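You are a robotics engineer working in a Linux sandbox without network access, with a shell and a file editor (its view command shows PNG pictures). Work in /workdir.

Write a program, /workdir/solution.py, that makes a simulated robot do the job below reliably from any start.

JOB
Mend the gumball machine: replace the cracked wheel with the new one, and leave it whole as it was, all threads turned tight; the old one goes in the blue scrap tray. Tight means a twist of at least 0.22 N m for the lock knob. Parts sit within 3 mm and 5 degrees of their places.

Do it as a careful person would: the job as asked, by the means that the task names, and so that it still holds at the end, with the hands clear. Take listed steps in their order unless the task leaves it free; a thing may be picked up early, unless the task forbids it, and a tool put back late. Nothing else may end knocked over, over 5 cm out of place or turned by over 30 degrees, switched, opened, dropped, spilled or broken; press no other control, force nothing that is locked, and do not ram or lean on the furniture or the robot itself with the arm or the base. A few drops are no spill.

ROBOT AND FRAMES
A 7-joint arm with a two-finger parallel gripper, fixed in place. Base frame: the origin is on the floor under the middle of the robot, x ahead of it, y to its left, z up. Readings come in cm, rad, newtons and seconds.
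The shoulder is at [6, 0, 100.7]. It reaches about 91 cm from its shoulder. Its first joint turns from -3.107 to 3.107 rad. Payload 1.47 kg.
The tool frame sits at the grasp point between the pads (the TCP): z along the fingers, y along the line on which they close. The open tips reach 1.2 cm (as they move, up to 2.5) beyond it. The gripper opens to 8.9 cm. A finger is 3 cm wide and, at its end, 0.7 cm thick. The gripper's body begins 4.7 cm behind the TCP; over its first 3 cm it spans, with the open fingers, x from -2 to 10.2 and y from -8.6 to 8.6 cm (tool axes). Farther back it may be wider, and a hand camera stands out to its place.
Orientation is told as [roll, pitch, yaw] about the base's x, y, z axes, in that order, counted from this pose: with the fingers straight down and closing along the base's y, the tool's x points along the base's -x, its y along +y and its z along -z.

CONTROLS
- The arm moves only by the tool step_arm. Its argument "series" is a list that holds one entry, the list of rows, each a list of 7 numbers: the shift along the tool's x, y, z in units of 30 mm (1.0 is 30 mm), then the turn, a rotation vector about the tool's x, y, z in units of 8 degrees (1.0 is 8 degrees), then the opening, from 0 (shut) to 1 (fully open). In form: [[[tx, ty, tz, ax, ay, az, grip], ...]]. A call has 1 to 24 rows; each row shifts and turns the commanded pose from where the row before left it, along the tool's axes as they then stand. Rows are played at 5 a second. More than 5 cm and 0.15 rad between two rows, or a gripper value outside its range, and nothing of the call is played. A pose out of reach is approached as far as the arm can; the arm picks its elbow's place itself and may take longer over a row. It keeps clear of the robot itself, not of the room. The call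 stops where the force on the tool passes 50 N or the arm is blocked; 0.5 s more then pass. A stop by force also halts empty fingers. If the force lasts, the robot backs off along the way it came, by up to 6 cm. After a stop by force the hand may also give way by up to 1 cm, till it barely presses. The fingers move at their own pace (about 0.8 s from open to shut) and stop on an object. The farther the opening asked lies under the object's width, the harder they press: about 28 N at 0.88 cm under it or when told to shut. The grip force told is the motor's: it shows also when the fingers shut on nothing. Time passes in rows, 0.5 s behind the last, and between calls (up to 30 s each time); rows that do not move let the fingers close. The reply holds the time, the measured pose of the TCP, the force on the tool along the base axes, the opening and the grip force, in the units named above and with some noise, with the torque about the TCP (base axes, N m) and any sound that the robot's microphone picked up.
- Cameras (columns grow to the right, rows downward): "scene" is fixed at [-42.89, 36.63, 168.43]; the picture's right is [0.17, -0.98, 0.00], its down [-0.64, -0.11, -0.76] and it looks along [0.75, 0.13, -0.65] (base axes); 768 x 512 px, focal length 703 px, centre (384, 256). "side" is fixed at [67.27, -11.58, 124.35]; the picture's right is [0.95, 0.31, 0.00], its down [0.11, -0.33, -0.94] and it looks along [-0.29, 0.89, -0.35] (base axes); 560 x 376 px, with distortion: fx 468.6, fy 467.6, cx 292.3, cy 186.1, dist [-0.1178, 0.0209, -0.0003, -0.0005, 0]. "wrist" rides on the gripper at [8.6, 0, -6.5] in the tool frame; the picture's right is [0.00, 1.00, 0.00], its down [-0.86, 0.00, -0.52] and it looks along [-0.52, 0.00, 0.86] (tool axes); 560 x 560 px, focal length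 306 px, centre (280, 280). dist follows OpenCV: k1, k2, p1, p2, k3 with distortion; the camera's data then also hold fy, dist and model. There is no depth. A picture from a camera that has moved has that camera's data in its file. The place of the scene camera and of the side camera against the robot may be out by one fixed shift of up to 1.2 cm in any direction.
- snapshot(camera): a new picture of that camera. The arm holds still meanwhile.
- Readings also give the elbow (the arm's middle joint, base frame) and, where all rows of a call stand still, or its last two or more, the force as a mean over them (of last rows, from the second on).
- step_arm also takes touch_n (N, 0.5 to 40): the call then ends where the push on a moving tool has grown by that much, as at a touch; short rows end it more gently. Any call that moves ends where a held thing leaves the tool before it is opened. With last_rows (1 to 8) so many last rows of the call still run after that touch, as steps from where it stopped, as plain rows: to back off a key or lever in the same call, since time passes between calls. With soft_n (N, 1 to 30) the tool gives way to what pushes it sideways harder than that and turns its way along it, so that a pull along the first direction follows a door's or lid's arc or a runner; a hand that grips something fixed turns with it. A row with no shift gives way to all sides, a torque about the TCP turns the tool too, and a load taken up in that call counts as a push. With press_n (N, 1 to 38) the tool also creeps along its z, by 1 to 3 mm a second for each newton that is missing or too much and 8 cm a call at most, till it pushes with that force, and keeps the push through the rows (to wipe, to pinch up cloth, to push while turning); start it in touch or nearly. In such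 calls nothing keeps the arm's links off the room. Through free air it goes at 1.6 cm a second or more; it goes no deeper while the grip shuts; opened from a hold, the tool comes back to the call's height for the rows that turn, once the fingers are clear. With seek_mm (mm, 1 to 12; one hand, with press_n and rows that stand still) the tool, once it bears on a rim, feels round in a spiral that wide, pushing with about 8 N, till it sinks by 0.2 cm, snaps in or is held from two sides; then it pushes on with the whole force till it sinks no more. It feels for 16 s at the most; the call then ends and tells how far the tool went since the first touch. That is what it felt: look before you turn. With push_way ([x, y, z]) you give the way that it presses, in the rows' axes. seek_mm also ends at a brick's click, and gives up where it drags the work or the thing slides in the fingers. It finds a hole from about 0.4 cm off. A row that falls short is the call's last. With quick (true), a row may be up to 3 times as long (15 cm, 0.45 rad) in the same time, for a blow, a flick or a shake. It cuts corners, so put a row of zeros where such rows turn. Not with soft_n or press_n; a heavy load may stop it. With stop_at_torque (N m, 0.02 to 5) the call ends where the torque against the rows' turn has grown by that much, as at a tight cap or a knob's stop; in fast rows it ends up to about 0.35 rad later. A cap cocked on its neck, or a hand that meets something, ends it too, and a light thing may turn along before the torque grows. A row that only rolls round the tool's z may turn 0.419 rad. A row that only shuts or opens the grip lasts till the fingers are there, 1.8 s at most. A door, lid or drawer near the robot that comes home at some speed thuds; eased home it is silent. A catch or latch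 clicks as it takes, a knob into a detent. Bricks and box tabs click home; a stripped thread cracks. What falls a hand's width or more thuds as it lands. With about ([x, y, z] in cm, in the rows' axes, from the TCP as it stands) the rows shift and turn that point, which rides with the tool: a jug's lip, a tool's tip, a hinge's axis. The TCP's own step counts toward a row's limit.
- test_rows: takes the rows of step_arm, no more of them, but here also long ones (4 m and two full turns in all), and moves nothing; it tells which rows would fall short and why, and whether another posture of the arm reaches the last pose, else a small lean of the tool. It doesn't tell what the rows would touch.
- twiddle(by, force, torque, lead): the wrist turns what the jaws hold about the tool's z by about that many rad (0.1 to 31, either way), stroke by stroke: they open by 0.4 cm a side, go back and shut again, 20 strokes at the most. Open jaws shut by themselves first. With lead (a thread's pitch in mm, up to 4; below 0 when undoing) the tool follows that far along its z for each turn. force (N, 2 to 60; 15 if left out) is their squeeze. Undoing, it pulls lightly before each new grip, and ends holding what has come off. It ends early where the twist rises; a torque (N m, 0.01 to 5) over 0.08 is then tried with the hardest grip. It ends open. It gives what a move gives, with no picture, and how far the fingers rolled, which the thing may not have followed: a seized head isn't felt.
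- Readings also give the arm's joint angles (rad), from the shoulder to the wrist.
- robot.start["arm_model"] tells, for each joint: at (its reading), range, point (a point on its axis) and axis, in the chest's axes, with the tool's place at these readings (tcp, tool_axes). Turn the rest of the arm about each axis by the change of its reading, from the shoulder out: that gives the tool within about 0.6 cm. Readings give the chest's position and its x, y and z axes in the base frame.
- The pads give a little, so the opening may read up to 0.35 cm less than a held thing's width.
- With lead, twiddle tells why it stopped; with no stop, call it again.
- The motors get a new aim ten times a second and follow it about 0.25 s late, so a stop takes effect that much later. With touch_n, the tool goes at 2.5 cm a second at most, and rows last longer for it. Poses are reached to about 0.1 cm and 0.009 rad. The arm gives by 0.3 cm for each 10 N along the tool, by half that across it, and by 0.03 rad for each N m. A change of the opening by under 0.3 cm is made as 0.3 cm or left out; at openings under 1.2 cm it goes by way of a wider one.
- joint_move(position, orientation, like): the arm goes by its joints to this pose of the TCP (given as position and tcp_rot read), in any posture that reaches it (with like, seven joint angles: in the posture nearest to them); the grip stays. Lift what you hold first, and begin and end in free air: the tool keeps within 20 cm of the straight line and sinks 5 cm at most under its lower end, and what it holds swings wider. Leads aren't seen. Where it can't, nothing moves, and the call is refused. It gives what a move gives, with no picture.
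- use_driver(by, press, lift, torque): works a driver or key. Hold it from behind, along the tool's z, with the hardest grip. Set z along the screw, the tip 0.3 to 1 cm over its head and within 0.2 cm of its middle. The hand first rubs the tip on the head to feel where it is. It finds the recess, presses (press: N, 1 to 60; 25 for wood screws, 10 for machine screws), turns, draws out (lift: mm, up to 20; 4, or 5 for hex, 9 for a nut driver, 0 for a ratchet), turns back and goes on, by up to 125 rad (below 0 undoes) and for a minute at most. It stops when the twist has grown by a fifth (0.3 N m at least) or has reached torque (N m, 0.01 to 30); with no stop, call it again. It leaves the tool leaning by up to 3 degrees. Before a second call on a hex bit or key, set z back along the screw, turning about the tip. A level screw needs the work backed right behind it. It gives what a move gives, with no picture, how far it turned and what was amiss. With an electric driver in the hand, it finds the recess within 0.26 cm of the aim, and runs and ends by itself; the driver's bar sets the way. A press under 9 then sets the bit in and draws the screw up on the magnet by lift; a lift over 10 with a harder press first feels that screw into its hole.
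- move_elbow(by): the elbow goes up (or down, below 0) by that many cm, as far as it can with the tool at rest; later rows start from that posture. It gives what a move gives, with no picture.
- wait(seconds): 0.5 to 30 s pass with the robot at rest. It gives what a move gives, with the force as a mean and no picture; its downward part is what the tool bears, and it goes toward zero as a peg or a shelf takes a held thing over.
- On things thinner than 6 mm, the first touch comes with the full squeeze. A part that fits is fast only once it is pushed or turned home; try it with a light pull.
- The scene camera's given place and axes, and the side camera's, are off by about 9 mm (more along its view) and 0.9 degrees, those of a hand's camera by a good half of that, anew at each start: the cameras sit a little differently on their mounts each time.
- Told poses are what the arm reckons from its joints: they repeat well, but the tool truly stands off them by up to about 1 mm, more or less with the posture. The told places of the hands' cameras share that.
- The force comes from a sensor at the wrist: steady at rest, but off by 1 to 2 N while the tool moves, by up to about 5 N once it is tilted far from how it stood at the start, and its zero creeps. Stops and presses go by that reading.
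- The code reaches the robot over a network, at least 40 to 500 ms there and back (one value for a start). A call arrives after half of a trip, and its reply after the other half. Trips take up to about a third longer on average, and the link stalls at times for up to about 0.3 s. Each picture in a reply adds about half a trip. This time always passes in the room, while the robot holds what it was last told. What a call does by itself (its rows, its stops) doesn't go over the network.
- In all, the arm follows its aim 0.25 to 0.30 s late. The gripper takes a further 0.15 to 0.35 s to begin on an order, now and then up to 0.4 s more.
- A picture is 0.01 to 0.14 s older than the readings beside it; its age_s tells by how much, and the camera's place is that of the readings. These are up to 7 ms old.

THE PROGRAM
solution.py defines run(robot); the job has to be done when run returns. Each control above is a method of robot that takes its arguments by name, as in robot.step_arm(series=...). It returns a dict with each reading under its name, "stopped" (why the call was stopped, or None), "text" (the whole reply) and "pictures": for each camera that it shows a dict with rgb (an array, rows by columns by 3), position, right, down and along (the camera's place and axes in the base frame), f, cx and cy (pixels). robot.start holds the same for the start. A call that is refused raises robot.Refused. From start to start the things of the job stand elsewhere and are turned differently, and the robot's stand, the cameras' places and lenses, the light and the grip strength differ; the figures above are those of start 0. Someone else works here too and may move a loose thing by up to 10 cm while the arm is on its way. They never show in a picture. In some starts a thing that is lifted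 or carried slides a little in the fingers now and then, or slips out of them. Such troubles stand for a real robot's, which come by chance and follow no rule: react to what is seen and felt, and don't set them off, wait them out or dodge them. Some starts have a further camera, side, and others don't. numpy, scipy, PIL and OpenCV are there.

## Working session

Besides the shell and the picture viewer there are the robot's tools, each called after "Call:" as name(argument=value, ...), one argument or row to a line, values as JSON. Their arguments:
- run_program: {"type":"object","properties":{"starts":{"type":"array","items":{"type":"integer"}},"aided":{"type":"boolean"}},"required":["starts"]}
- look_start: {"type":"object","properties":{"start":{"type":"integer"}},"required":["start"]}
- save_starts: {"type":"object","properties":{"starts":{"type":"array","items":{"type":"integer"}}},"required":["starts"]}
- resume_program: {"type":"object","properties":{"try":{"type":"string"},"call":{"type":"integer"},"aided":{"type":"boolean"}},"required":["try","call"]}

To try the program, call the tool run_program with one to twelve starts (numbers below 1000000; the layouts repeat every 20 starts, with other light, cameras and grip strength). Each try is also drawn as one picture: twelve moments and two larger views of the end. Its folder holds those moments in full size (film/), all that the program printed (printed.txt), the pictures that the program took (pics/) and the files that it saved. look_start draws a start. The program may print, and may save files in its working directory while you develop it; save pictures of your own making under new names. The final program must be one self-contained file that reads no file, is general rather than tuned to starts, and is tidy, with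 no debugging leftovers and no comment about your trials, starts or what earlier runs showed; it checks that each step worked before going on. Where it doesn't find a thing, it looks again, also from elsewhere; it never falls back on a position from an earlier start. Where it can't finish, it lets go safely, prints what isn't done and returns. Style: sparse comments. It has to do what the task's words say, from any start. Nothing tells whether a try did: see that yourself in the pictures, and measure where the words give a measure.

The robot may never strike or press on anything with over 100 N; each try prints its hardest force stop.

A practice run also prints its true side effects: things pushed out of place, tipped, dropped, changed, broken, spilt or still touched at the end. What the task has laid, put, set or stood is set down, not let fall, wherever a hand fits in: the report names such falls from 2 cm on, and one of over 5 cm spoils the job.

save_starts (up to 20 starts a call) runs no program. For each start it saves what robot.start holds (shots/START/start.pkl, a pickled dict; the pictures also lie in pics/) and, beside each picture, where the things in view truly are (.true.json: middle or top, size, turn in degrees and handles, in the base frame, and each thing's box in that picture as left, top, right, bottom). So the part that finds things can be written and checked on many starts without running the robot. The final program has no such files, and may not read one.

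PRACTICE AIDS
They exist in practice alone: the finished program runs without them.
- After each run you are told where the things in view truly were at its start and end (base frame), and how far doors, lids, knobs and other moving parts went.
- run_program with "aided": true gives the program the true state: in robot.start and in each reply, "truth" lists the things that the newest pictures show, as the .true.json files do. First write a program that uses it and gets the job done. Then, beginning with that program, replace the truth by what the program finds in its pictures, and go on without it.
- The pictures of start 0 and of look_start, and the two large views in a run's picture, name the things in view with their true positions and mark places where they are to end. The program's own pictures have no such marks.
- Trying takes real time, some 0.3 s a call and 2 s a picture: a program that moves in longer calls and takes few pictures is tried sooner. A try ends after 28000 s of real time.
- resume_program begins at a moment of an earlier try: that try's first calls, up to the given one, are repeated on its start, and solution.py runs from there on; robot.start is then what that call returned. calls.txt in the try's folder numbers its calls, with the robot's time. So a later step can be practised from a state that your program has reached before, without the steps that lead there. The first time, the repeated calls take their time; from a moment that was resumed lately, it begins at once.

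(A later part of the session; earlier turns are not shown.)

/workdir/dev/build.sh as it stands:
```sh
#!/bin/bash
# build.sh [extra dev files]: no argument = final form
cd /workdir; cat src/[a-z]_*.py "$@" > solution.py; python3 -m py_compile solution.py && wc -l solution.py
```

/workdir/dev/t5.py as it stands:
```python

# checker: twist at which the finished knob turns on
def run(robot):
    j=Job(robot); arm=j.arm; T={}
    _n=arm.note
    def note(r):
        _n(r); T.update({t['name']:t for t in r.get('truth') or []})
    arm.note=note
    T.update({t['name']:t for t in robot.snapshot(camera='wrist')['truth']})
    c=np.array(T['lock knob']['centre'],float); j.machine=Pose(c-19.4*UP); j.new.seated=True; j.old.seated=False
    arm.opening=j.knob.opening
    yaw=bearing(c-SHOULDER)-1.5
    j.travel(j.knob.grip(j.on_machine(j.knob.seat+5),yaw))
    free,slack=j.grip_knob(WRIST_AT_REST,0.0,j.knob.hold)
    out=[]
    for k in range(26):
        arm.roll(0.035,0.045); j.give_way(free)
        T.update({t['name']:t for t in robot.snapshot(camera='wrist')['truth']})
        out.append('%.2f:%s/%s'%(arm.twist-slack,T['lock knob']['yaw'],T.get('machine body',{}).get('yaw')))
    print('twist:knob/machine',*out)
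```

Call:
run_program(
  starts=[112,113,114,115,116,117,118,119,120,124,130,131],
)

```text
start 112: the program ran to its end; ended at 882 s after 462 calls; force stops 0; side effects: none; picture: runs/052_start112/film.png
truly, at the start (base frame, cm): new wheel middle [29.0, 60.1, 75.0], turned -49.0 degrees; baffle plate middle [38.9, 46.7, 81.5], turned -45.0 degrees; clear globe middle [38.9, 46.7, 85.9], turned -45.0 degrees; globe lid middle [38.9, 46.7, 91.3], turned -45.0 degrees; lock knob middle [38.9, 46.7, 93.4], turned -45.0 degrees; cracked wheel middle [38.9, 46.7, 79.6], turned -45.0 degrees; blue scrap tray top [19.5, 72.6, 74.4], turned -61.0 degrees; machine body middle [38.5, 46.3, 83.7], turned -45.0 degrees
truly, at the end (base frame, cm): new wheel middle [38.9, 46.7, 79.6], turned -45.0 degrees; baffle plate middle [38.9, 46.7, 81.5], turned -46.0 degrees; clear globe middle [38.9, 46.6, 85.9], turned -45.0 degrees; globe lid middle [38.9, 46.6, 91.3], turned -45.0 degrees; lock knob middle [38.9, 46.7, 93.4], turned 63.0 degrees; cracked wheel middle [19.7, 72.8, 75.4], turned -26.0 degrees; blue scrap tray top [19.5, 72.6, 74.4], turned -61.0 degrees; machine body middle [38.5, 46.3, 83.7], turned -45.0 degrees
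The machine is mended.

start 113: the program ran to its end; ended at 929 s after 624 calls; force stops 0; side effects: none; picture: runs/052_start113/film.png
truly, at the start (base frame, cm): new wheel middle [29.3, 55.0, 75.0], turned -147.0 degrees; baffle plate middle [38.9, 46.7, 81.5], turned -45.0 degrees; clear globe middle [38.9, 46.7, 85.9], turned -45.0 degrees; globe lid middle [38.9, 46.7, 91.3], turned -45.0 degrees; lock knob middle [38.9, 46.7, 93.4], turned -45.0 degrees; cracked wheel middle [38.9, 46.7, 79.6], turned -45.0 degrees; blue scrap tray top [15.6, 66.1, 74.4], turned -44.0 degrees; machine body middle [38.5, 46.3, 83.7], turned -45.0 degrees
truly, at the end (base frame, cm): new wheel middle [38.9, 46.6, 79.6], turned -166.0 degrees; baffle plate middle [38.9, 46.7, 81.5], turned -46.0 degrees; clear globe middle [39.0, 46.6, 85.9], turned -44.0 degrees; globe lid middle [38.9, 46.7, 91.3], turned -44.0 degrees; lock knob middle [38.9, 46.7, 93.4], turned 112.0 degrees; cracked wheel middle [15.9, 66.2, 75.4], turned -15.0 degrees; blue scrap tray top [15.6, 66.1, 74.4], turned -44.0 degrees; machine body middle [38.5, 46.3, 83.7], turned -45.0 degrees
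truly, parts that move: drawer lock key turns from 0 (shut) to 90 (open) degrees: 0 at the start, 0 to 0 on the way, 0 at the end
Once more, as the lock knob slipped out of the fingers.
Once more, as the lock knob slipped out of the fingers.
The machine is mended.

start 114: the program ran to its end; ended at 682 s after 447 calls; force stops 0; side effects: none; picture: runs/052_start114/film.png
truly, at the start (base frame, cm): new wheel middle [27.0, 45.4, 75.0], turned 114.0 degrees; baffle plate middle [35.3, 36.1, 81.5], turned -45.0 degrees; clear globe middle [35.3, 36.1, 85.9], turned -45.0 degrees; globe lid middle [35.3, 36.1, 91.3], turned -45.0 degrees; lock knob middle [35.3, 36.1, 93.4], turned -45.0 degrees; cracked wheel middle [35.3, 36.1, 79.6], turned -45.0 degrees; blue scrap tray top [15.7, 62.1, 74.4], turned -55.0 degrees
truly, at the end (base frame, cm): new wheel middle [35.4, 36.1, 79.6], turned 75.0 degrees; baffle plate middle [35.4, 36.1, 81.5], turned -45.0 degrees; clear globe middle [35.3, 36.1, 85.9], turned -44.0 degrees; globe lid middle [35.4, 36.0, 91.3], turned -46.0 degrees; lock knob middle [35.3, 36.1, 93.4], turned 89.0 degrees; cracked wheel middle [15.8, 62.3, 75.4], turned 10.0 degrees; blue scrap tray top [15.7, 62.1, 74.4], turned -55.0 degrees; machine body middle [34.9, 35.7, 83.7], turned -45.0 degrees
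The machine is mended.

start 115: the program ran to its end; ended at 660 s after 440 calls; force stops 0; side effects: none; picture: runs/052_start115/film.png
truly, at the start (base frame, cm): new wheel middle [32.2, 58.3, 75.0], turned -32.0 degrees; baffle plate middle [35.3, 43.1, 81.5], turned -45.0 degrees; clear globe middle [35.3, 43.1, 85.9], turned -45.0 degrees; globe lid middle [35.3, 43.1, 91.3], turned -45.0 degrees; lock knob middle [35.3, 43.1, 93.4], turned -45.0 degrees; cracked wheel middle [35.3, 43.1, 79.6], turned -45.0 degrees; blue scrap tray top [10.0, 62.4, 74.4], turned -36.0 degrees; machine body middle [35.0, 42.8, 83.7], turned -45.0 degrees
truly, at the end (base frame, cm): new wheel middle [35.3, 43.2, 79.6], turned -45.0 degrees; baffle plate middle [35.3, 43.1, 81.5], turned -45.0 degrees; clear globe middle [35.4, 43.2, 85.9], turned -45.0 degrees; globe lid middle [35.4, 43.2, 91.3], turned -46.0 degrees; lock knob middle [35.3, 43.1, 93.4], turned -174.0 degrees; cracked wheel middle [10.0, 62.6, 75.4], turned -10.0 degrees; blue scrap tray top [10.0, 62.4, 74.4], turned -36.0 degrees; machine body middle [35.0, 42.8, 83.7], turned -45.0 degrees
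The machine is mended.

start 116: the program ran to its end; ended at 748 s after 423 calls; force stops 0; side effects: none; picture: runs/052_start116/film.png
truly, at the start (base frame, cm): new wheel middle [30.7, 41.4, 75.0], turned -42.0 degrees; baffle plate middle [46.0, 32.5, 81.5], turned -45.0 degrees; clear globe middle [46.0, 32.5, 85.9], turned -45.0 degrees; globe lid middle [46.0, 32.5, 91.3], turned -45.0 degrees; lock knob middle [46.0, 32.5, 93.4], turned -45.0 degrees; cracked wheel middle [46.0, 32.5, 79.6], turned -45.0 degrees; blue scrap tray top [26.6, 58.0, 74.4], turned -59.0 degrees
truly, at the end (base frame, cm): new wheel middle [46.0, 32.5, 79.6], turned -45.0 degrees; baffle plate middle [45.9, 32.5, 81.5], turned -45.0 degrees; clear globe middle [46.1, 32.6, 85.9], turned -45.0 degrees; globe lid middle [46.0, 32.5, 91.3], turned -45.0 degrees; lock knob middle [46.0, 32.5, 93.4], turned 92.0 degrees; cracked wheel middle [26.8, 58.1, 75.4], turned -19.0 degrees; blue scrap tray top [26.6, 58.0, 74.4], turned -59.0 degrees; machine body middle [45.6, 32.1, 83.7], turned -45.0 degrees
The machine is mended.

start 117: the program ran to its end; ended at 734 s after 506 calls; force stops 0; side effects: none; picture: runs/052_start117/film.png
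truly, at the start (base frame, cm): new wheel middle [32.1, 48.9, 75.0], turned 43.0 degrees; baffle plate middle [38.9, 39.6, 81.5], turned -45.0 degrees; clear globe middle [38.9, 39.6, 85.9], turned -45.0 degrees; globe lid middle [38.9, 39.6, 91.3], turned -45.0 degrees; lock knob middle [38.9, 39.6, 93.4], turned -45.0 degrees; cracked wheel middle [38.9, 39.6, 79.6], turned -45.0 degrees; blue scrap tray top [13.2, 58.2, 74.4], turned -49.0 degrees; machine body middle [38.5, 39.2, 83.7], turned -45.0 degrees
truly, at the end (base frame, cm): new wheel middle [38.9, 39.6, 79.6], turned 76.0 degrees; baffle plate middle [38.9, 39.6, 81.5], turned -45.0 degrees; clear globe middle [38.9, 39.6, 85.9], turned -45.0 degrees; globe lid middle [38.9, 39.5, 91.3], turned -45.0 degrees; lock knob middle [38.9, 39.6, 93.4], turned 58.0 degrees; cracked wheel middle [13.5, 57.9, 75.4], turned -82.0 degrees; blue scrap tray top [13.2, 58.2, 74.4], turned -49.0 degrees; machine body middle [38.5, 39.2, 83.7], turned -45.0 degrees
Once more, as the baffle plate slipped out of the fingers.
The machine is mended.

start 118: the program ran to its end; ended at 815 s after 521 calls; force stops 0; side effects: none; picture: runs/052_start118/film.png
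truly, at the start (base frame, cm): new wheel middle [27.9, 47.5, 75.0], turned -109.0 degrees; baffle plate middle [38.9, 32.5, 81.5], turned -45.0 degrees; clear globe middle [38.9, 32.5, 85.9], turned -45.0 degrees; globe lid middle [38.9, 32.5, 91.3], turned -45.0 degrees; lock knob middle [38.9, 32.5, 93.4], turned -45.0 degrees; cracked wheel middle [38.9, 32.5, 79.6], turned -45.0 degrees; blue scrap tray top [13.4, 54.4, 74.4], turned -45.0 degrees; machine body middle [38.5, 32.1, 83.7], turned -45.0 degrees
truly, at the end (base frame, cm): new wheel middle [38.9, 32.6, 79.6], turned -165.0 degrees; baffle plate middle [38.9, 32.5, 81.5], turned -46.0 degrees; clear globe middle [38.9, 32.5, 85.9], turned 11.0 degrees; globe lid middle [38.9, 32.6, 91.3], turned -43.0 degrees; lock knob middle [38.9, 32.5, 93.4], turned -37.0 degrees; cracked wheel middle [13.7, 54.6, 75.4], turned 0.0 degrees; blue scrap tray top [13.4, 54.4, 74.4], turned -45.0 degrees; machine body middle [38.5, 32.1, 83.7], turned -46.0 degrees
Once more, as the lock knob slipped out of the fingers.
The machine is mended.

start 119: the program ran to its end; ended at 633 s after 442 calls; force stops 0; side effects: none; picture: runs/052_start119/film.png
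truly, at the start (base frame, cm): new wheel middle [39.3, 38.7, 75.0], turned 51.0 degrees; baffle plate middle [53.0, 32.5, 81.5], turned -45.0 degrees; clear globe middle [53.0, 32.5, 85.9], turned -45.0 degrees; globe lid middle [53.0, 32.5, 91.3], turned -45.0 degrees; lock knob middle [53.0, 32.5, 93.4], turned -45.0 degrees; cracked wheel middle [53.0, 32.5, 79.6], turned -45.0 degrees; blue scrap tray top [34.8, 57.6, 74.4], turned -68.0 degrees
truly, at the end (base frame, cm): new wheel middle [53.1, 32.5, 79.6], turned 76.0 degrees; baffle plate middle [53.1, 32.6, 81.5], turned -45.0 degrees; clear globe middle [53.1, 32.5, 85.9], turned -45.0 degrees; globe lid middle [53.1, 32.5, 91.3], turned -48.0 degrees; lock knob middle [53.1, 32.5, 93.4], turned 43.0 degrees; cracked wheel middle [35.0, 57.5, 75.4], turned -15.0 degrees; blue scrap tray top [34.8, 57.6, 74.4], turned -68.0 degrees; machine body middle [52.7, 32.1, 83.7], turned -45.0 degrees
The machine is mended.

start 120: the program ran to its end; ended at 674 s after 435 calls; force stops 0; side effects: none; picture: runs/052_start120/film.png
truly, at the start (base frame, cm): new wheel middle [38.5, 60.1, 75.0], turned -144.0 degrees; baffle plate middle [49.5, 50.2, 81.5], turned -45.0 degrees; clear globe middle [49.5, 50.2, 85.9], turned -45.0 degrees; globe lid middle [49.5, 50.2, 91.3], turned -45.0 degrees; lock knob middle [49.5, 50.2, 93.4], turned -45.0 degrees; cracked wheel middle [49.5, 50.2, 79.6], turned -45.0 degrees; blue scrap tray top [28.8, 71.4, 74.4], turned -28.0 degrees; drawer lock key middle [44.9, 0.8, 82.8], turned to 0.0 degrees (shut 0.0, open 90.0); coin middle [48.2, -3.6, 82.1], turned -58.0 degrees; coin middle [49.3, -4.3, 82.3], turned -117.0 degrees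; coin middle [46.2, -5.6, 82.1], turned 79.0 degrees; coin middle [53.7, -1.7, 82.1], turned 81.0 degrees; coin middle [50.0, -5.4, 82.1], turned -81.0 degrees; coin middle [46.6, -7.1, 82.3], turned 45.0 degrees; number 0 key middle [62.4, -8.2, 92.7], slid to -0.0 (shut 0.0, open 0.3); void key middle [65.1, -5.5, 92.7], slid to -0.0 (shut 0.0, open 0.3)
truly, at the end (base frame, cm): new wheel middle [49.5, 50.2, 79.6], turned -166.0 degrees; baffle plate middle [49.5, 50.2, 81.5], turned -45.0 degrees; clear globe middle [49.6, 50.3, 85.9], turned -44.0 degrees; globe lid middle [49.5, 50.2, 91.3], turned -43.0 degrees; lock knob middle [49.5, 50.2, 93.4], turned 54.0 degrees; cracked wheel middle [29.1, 71.5, 75.4], turned -27.0 degrees; blue scrap tray top [28.8, 71.4, 74.4], turned -28.0 degrees; machine body middle [49.1, 49.8, 83.7], turned -45.0 degrees
truly, parts that move: drawer lock key turns from 0 (shut) to 90 (open) degrees: 0 at the start, 0 to 0 on the way, 0 at the end; number 0 key slides from 0 (shut) to 3 (open) mm: -0 at the start, -0 to -0 on the way, -0 at the end; void key slides from 0 (shut) to 3 (open) mm: -0 at the start, -0 to -0 on the way, -0 at the end
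Once more, as the baffle plate slipped out of the fingers.
The machine is mended.

start 124: the program ran to its end; ended at 856 s after 483 calls; force stops 0; side effects: none; picture: runs/052_start124/film.png
truly, at the start (base frame, cm): new wheel middle [40.0, 61.2, 75.0], turned 146.0 degrees; baffle plate middle [49.5, 50.2, 81.5], turned -45.0 degrees; clear globe middle [49.5, 50.2, 85.9], turned -45.0 degrees; globe lid middle [49.5, 50.2, 91.3], turned -45.0 degrees; lock knob middle [49.5, 50.2, 93.4], turned -45.0 degrees; cracked wheel middle [49.5, 50.2, 79.6], turned -45.0 degrees; blue scrap tray top [31.1, 75.9, 74.4], turned -20.0 degrees
truly, at the end (base frame, cm): new wheel middle [49.5, 50.2, 79.6], turned -166.0 degrees; baffle plate middle [49.5, 50.2, 81.5], turned -46.0 degrees; clear globe middle [49.5, 50.3, 85.9], turned -45.0 degrees; globe lid middle [49.5, 50.2, 91.3], turned -44.0 degrees; lock knob middle [49.5, 50.2, 93.4], turned 63.0 degrees; cracked wheel middle [31.2, 76.1, 75.4], turned 3.0 degrees; blue scrap tray top [31.1, 75.9, 74.4], turned -20.0 degrees; machine body middle [49.1, 49.8, 83.7], turned -45.0 degrees
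The machine is mended.

start 130: the program ran to its end; ended at 717 s after 472 calls; force stops 0; side effects: none; picture: runs/052_start130/film.png
truly, at the start (base frame, cm): new wheel middle [36.3, 62.8, 75.0], turned -57.0 degrees; baffle plate middle [46.0, 53.7, 81.5], turned -45.0 degrees; clear globe middle [46.0, 53.7, 85.9], turned -45.0 degrees; globe lid middle [46.0, 53.7, 91.3], turned -45.0 degrees; lock knob middle [46.0, 53.7, 93.4], turned -45.0 degrees; cracked wheel middle [46.0, 53.7, 79.6], turned -45.0 degrees; blue scrap tray top [29.6, 77.8, 74.4], turned -52.0 degrees; machine body middle [45.6, 53.4, 83.7], turned -45.0 degrees
truly, at the end (base frame, cm): new wheel middle [46.0, 53.6, 79.6], turned -46.0 degrees; baffle plate middle [46.0, 53.7, 81.5], turned -46.0 degrees; clear globe middle [46.0, 53.7, 85.9], turned -46.0 degrees; globe lid middle [46.0, 53.7, 91.3], turned -46.0 degrees; lock knob middle [46.0, 53.7, 93.4], turned 61.0 degrees; cracked wheel middle [29.8, 78.0, 75.4], turned 5.0 degrees; blue scrap tray top [29.6, 77.8, 74.4], turned -52.0 degrees; machine body middle [45.6, 53.3, 83.7], turned -46.0 degrees
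truly, parts that move: drawer lock key turns from 0 (shut) to 90 (open) degrees: 0 at the start, 0 to 0 on the way, 0 at the end
The machine is mended.

start 131: the program ran to its end; ended at 776 s after 457 calls; force stops 0; side effects: none; picture: runs/052_start131/film.png
truly, at the start (base frame, cm): new wheel middle [18.7, 43.1, 75.0], turned -180.0 degrees; baffle plate middle [38.9, 32.5, 81.5], turned -45.0 degrees; clear globe middle [38.9, 32.5, 85.9], turned -45.0 degrees; globe lid middle [38.9, 32.5, 91.3], turned -45.0 degrees; lock knob middle [38.9, 32.5, 93.4], turned -45.0 degrees; cracked wheel middle [38.9, 32.5, 79.6], turned -45.0 degrees; blue scrap tray top [26.7, 54.4, 74.4], turned -48.0 degrees; blue scrap tray middle [26.7, 54.4, 75.1], turned -48.0 degrees; peg middle [-4.2, 70.7, 74.6], turned 50.0 degrees
truly, at the end (base frame, cm): new wheel middle [38.9, 32.5, 79.6], turned -164.0 degrees; baffle plate middle [38.9, 32.5, 81.5], turned -46.0 degrees; clear globe middle [38.9, 32.5, 85.9], turned -40.0 degrees; globe lid middle [38.9, 32.5, 91.3], turned -41.0 degrees; lock knob middle [38.9, 32.5, 93.4], turned 91.0 degrees; cracked wheel middle [26.8, 54.5, 75.4], turned -30.0 degrees; blue scrap tray top [26.7, 54.4, 74.4], turned -48.0 degrees; machine body middle [38.5, 32.1, 83.7], turned -45.0 degrees; blue scrap tray middle [26.7, 54.4, 75.1], turned -48.0 degrees
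Once more, as the baffle plate slipped out of the fingers.
The machine is mended.
```

```bash
cd /workdir; dev/build.sh dev/t5.py
```

```text
1633 solution.py
```

Call:
resume_program(
  try="runs/052_start115",
  call=440,
  aided=true,
)

```text
start 115: the program ran to its end; ended at 698 s after 63 calls; force stops 0; side effects: gm knob is still touched; picture: runs/053_start115/film.png
truly, at the start (base frame, cm): new wheel middle [32.2, 58.3, 75.0], turned -32.0 degrees; baffle plate middle [35.3, 43.1, 81.5], turned -45.0 degrees; clear globe middle [35.3, 43.1, 85.9], turned -45.0 degrees; globe lid middle [35.3, 43.1, 91.3], turned -45.0 degrees; lock knob middle [35.3, 43.1, 93.4], turned -45.0 degrees; cracked wheel middle [35.3, 43.1, 79.6], turned -45.0 degrees; blue scrap tray top [10.0, 62.4, 74.4], turned -36.0 degrees; machine body middle [35.0, 42.8, 83.7], turned -45.0 degrees
truly, at the end (base frame, cm): new wheel middle [35.3, 43.2, 79.6], turned -45.0 degrees; baffle plate middle [35.3, 43.1, 81.5], turned -45.0 degrees; clear globe middle [35.4, 43.2, 85.9], turned -45.0 degrees; globe lid middle [35.4, 43.2, 91.3], turned -46.0 degrees; lock knob middle [35.3, 43.1, 93.4], turned -177.0 degrees; cracked wheel middle [10.0, 62.6, 75.4], turned -10.0 degrees; blue scrap tray top [10.0, 62.4, 74.4], turned -36.0 degrees; machine body middle [35.0, 42.8, 83.7], turned -45.0 degrees; gumball machine leaflet middle [51.4, 73.5, 87.3], turned -42.0 degrees; blue scrap tray middle [10.0, 62.4, 75.1], turned -36.0 degrees
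twist:knob/machine 0.21:-174.0/-45.0 0.21:-174.0/-45.0 0.22:-175.0/-45.0 0.19:-175.0/-45.0 0.20:-175.0/-45.0 0.15:-175.0/-45.0 0.16:-175.0/-45.0 0.18:-175.0/-45.0 0.15:-175.0/-45.0 0.14:-175.0/-45.0 0.07:-175.0/-45.0 0.09:-175.0/-45.0 0.15:-175.0/-45.0 0.14:-175.0/-45.0 0.18:-175.0/-45.0 0.24:-176.0/-45.0 0.26:-176.0/-45.0 0.30:-176.0/-45.0 0.20:-176.0/-45.0 0.21:-176.0/-45.0 0.21:-177.0/-45.0 0.23:-177.0/-45.0 0.22:-177.0/-45.0 0.23:-177.0/-45.0 0.23:-177.0/-45.0 0.23:-177.0/-45.0
```

Call:
resume_program(
  try="runs/052_start118",
  call=521,
  aided=true,
)

```text
start 118: the program ran to its end; ended at 854 s after 58 calls; force stops 0; side effects: gm knob is still touched; picture: runs/054_start118/film.png
truly, at the start (base frame, cm): new wheel middle [27.9, 47.5, 75.0], turned -109.0 degrees; baffle plate middle [38.9, 32.5, 81.5], turned -45.0 degrees; clear globe middle [38.9, 32.5, 85.9], turned -45.0 degrees; globe lid middle [38.9, 32.5, 91.3], turned -45.0 degrees; lock knob middle [38.9, 32.5, 93.4], turned -45.0 degrees; cracked wheel middle [38.9, 32.5, 79.6], turned -45.0 degrees; blue scrap tray top [13.4, 54.4, 74.4], turned -45.0 degrees; machine body middle [38.5, 32.1, 83.7], turned -45.0 degrees
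truly, at the end (base frame, cm): new wheel middle [38.9, 32.6, 79.6], turned -166.0 degrees; baffle plate middle [38.9, 32.5, 81.5], turned -46.0 degrees; clear globe middle [38.9, 32.5, 85.9], turned 11.0 degrees; globe lid middle [38.9, 32.6, 91.3], turned -43.0 degrees; lock knob middle [38.9, 32.5, 93.4], turned -39.0 degrees; cracked wheel middle [13.7, 54.6, 75.4], turned 0.0 degrees; blue scrap tray top [13.4, 54.4, 74.4], turned -45.0 degrees; machine body middle [38.5, 32.1, 83.7], turned -46.0 degrees; blue scrap tray middle [13.4, 54.4, 75.1], turned -45.0 degrees; gumball machine leaflet middle [58.6, 65.5, 87.3], turned -55.0 degrees
twist:knob/machine 0.14:-37.0/-46.0 0.16:-37.0/-46.0 0.17:-37.0/-46.0 0.17:-37.0/-46.0 0.18:-37.0/-46.0 0.18:-37.0/-46.0 0.25:-37.0/-46.0 0.22:-37.0/-46.0 0.27:-38.0/-46.0 0.28:-38.0/-46.0 0.29:-38.0/-46.0 0.35:-38.0/-46.0 0.34:-38.0/-46.0 0.30:-38.0/-46.0 0.29:-38.0/-46.0 0.28:-39.0/-46.0 0.23:-39.0/-46.0 0.21:-39.0/-46.0 0.21:-39.0/-46.0 0.23:-39.0/-46.0 0.21:-39.0/-46.0 0.19:-39.0/-46.0 0.17:-39.0/-46.0 0.15:-39.0/-46.0 0.15:-39.0/-46.0 0.13:-39.0/-46.0
```

View /workdir/runs/052_start113/film.png

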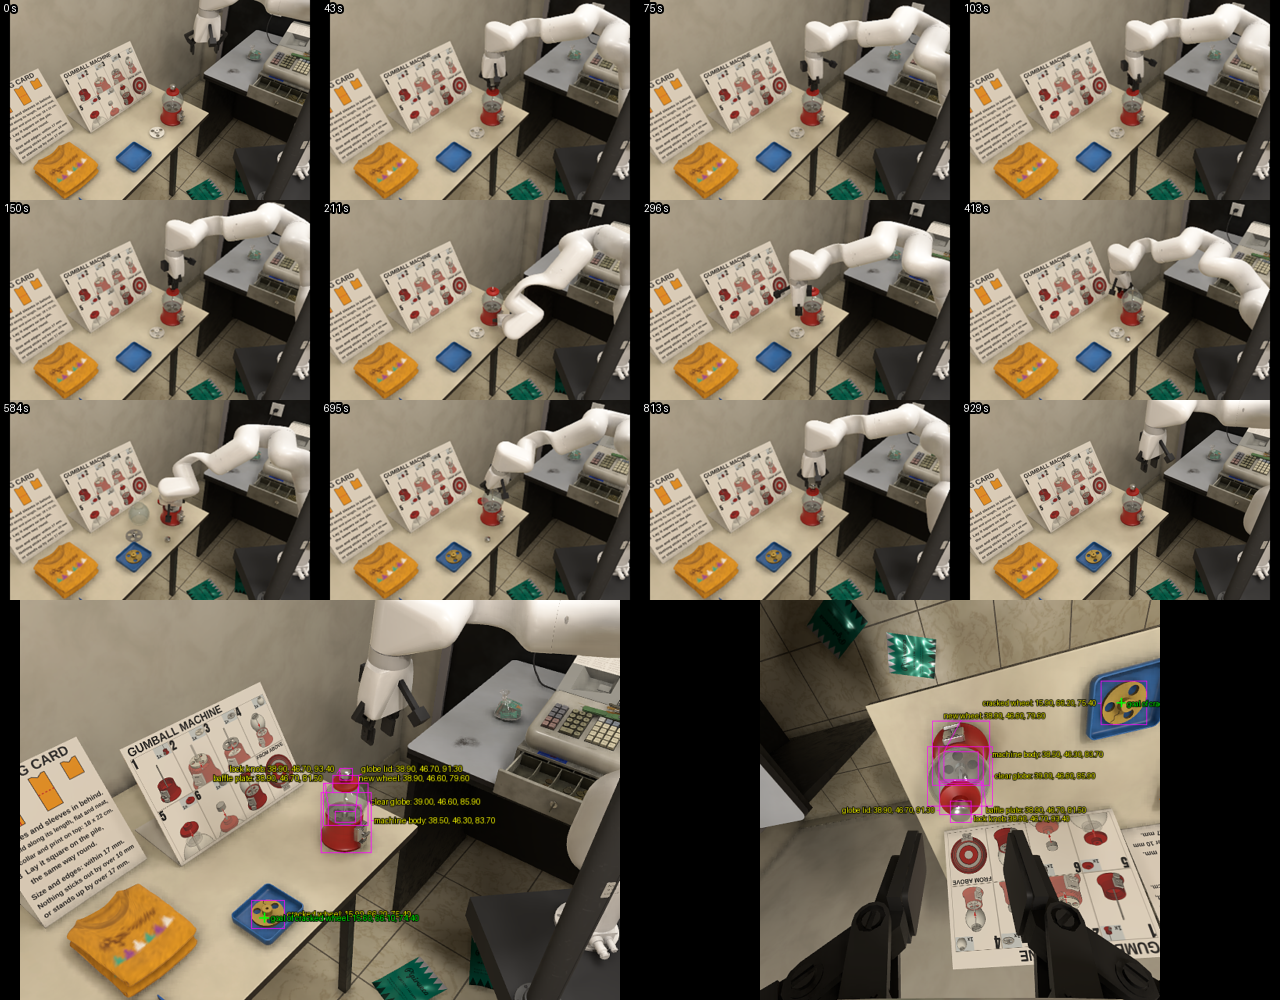

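```bash
cd /workdir; dev/build.sh; cmp solution.py runs/052_start131/solution.py && cmp solution.py runs/047_start100/solution.py && echo "identical to the tried file"; grep -n "open(\|truth\|pickle\|import \|print(" solution.py; grep -c slipped runs/047_*/printed.txt runs/052_*/printed.txt | grep -v ":0"
```

```text
1613 solution.py
identical to the tried file
5:from contextlib import suppress
6:from dataclasses import dataclass, field, replace
7:from functools import partial
8:from itertools import product
10:import cv2
11:import numpy as np
12:from scipy.optimize import least_squares
13:from scipy.spatial.transform import Rotation
1547:                print(f"Once more, as {trouble}.")
1611:            print(f"Stopped: {trouble}. Not done: {'; '.join(name for name, _ in steps[done:])}.")
1613:    print("The machine is mended.")
runs/047_start106/printed.txt:1
runs/047_start109/printed.txt:2
runs/052_start113/printed.txt:2
runs/052_start117/printed.txt:1
runs/052_start118/printed.txt:1
runs/052_start120/printed.txt:1
runs/052_start131/printed.txt:1
```

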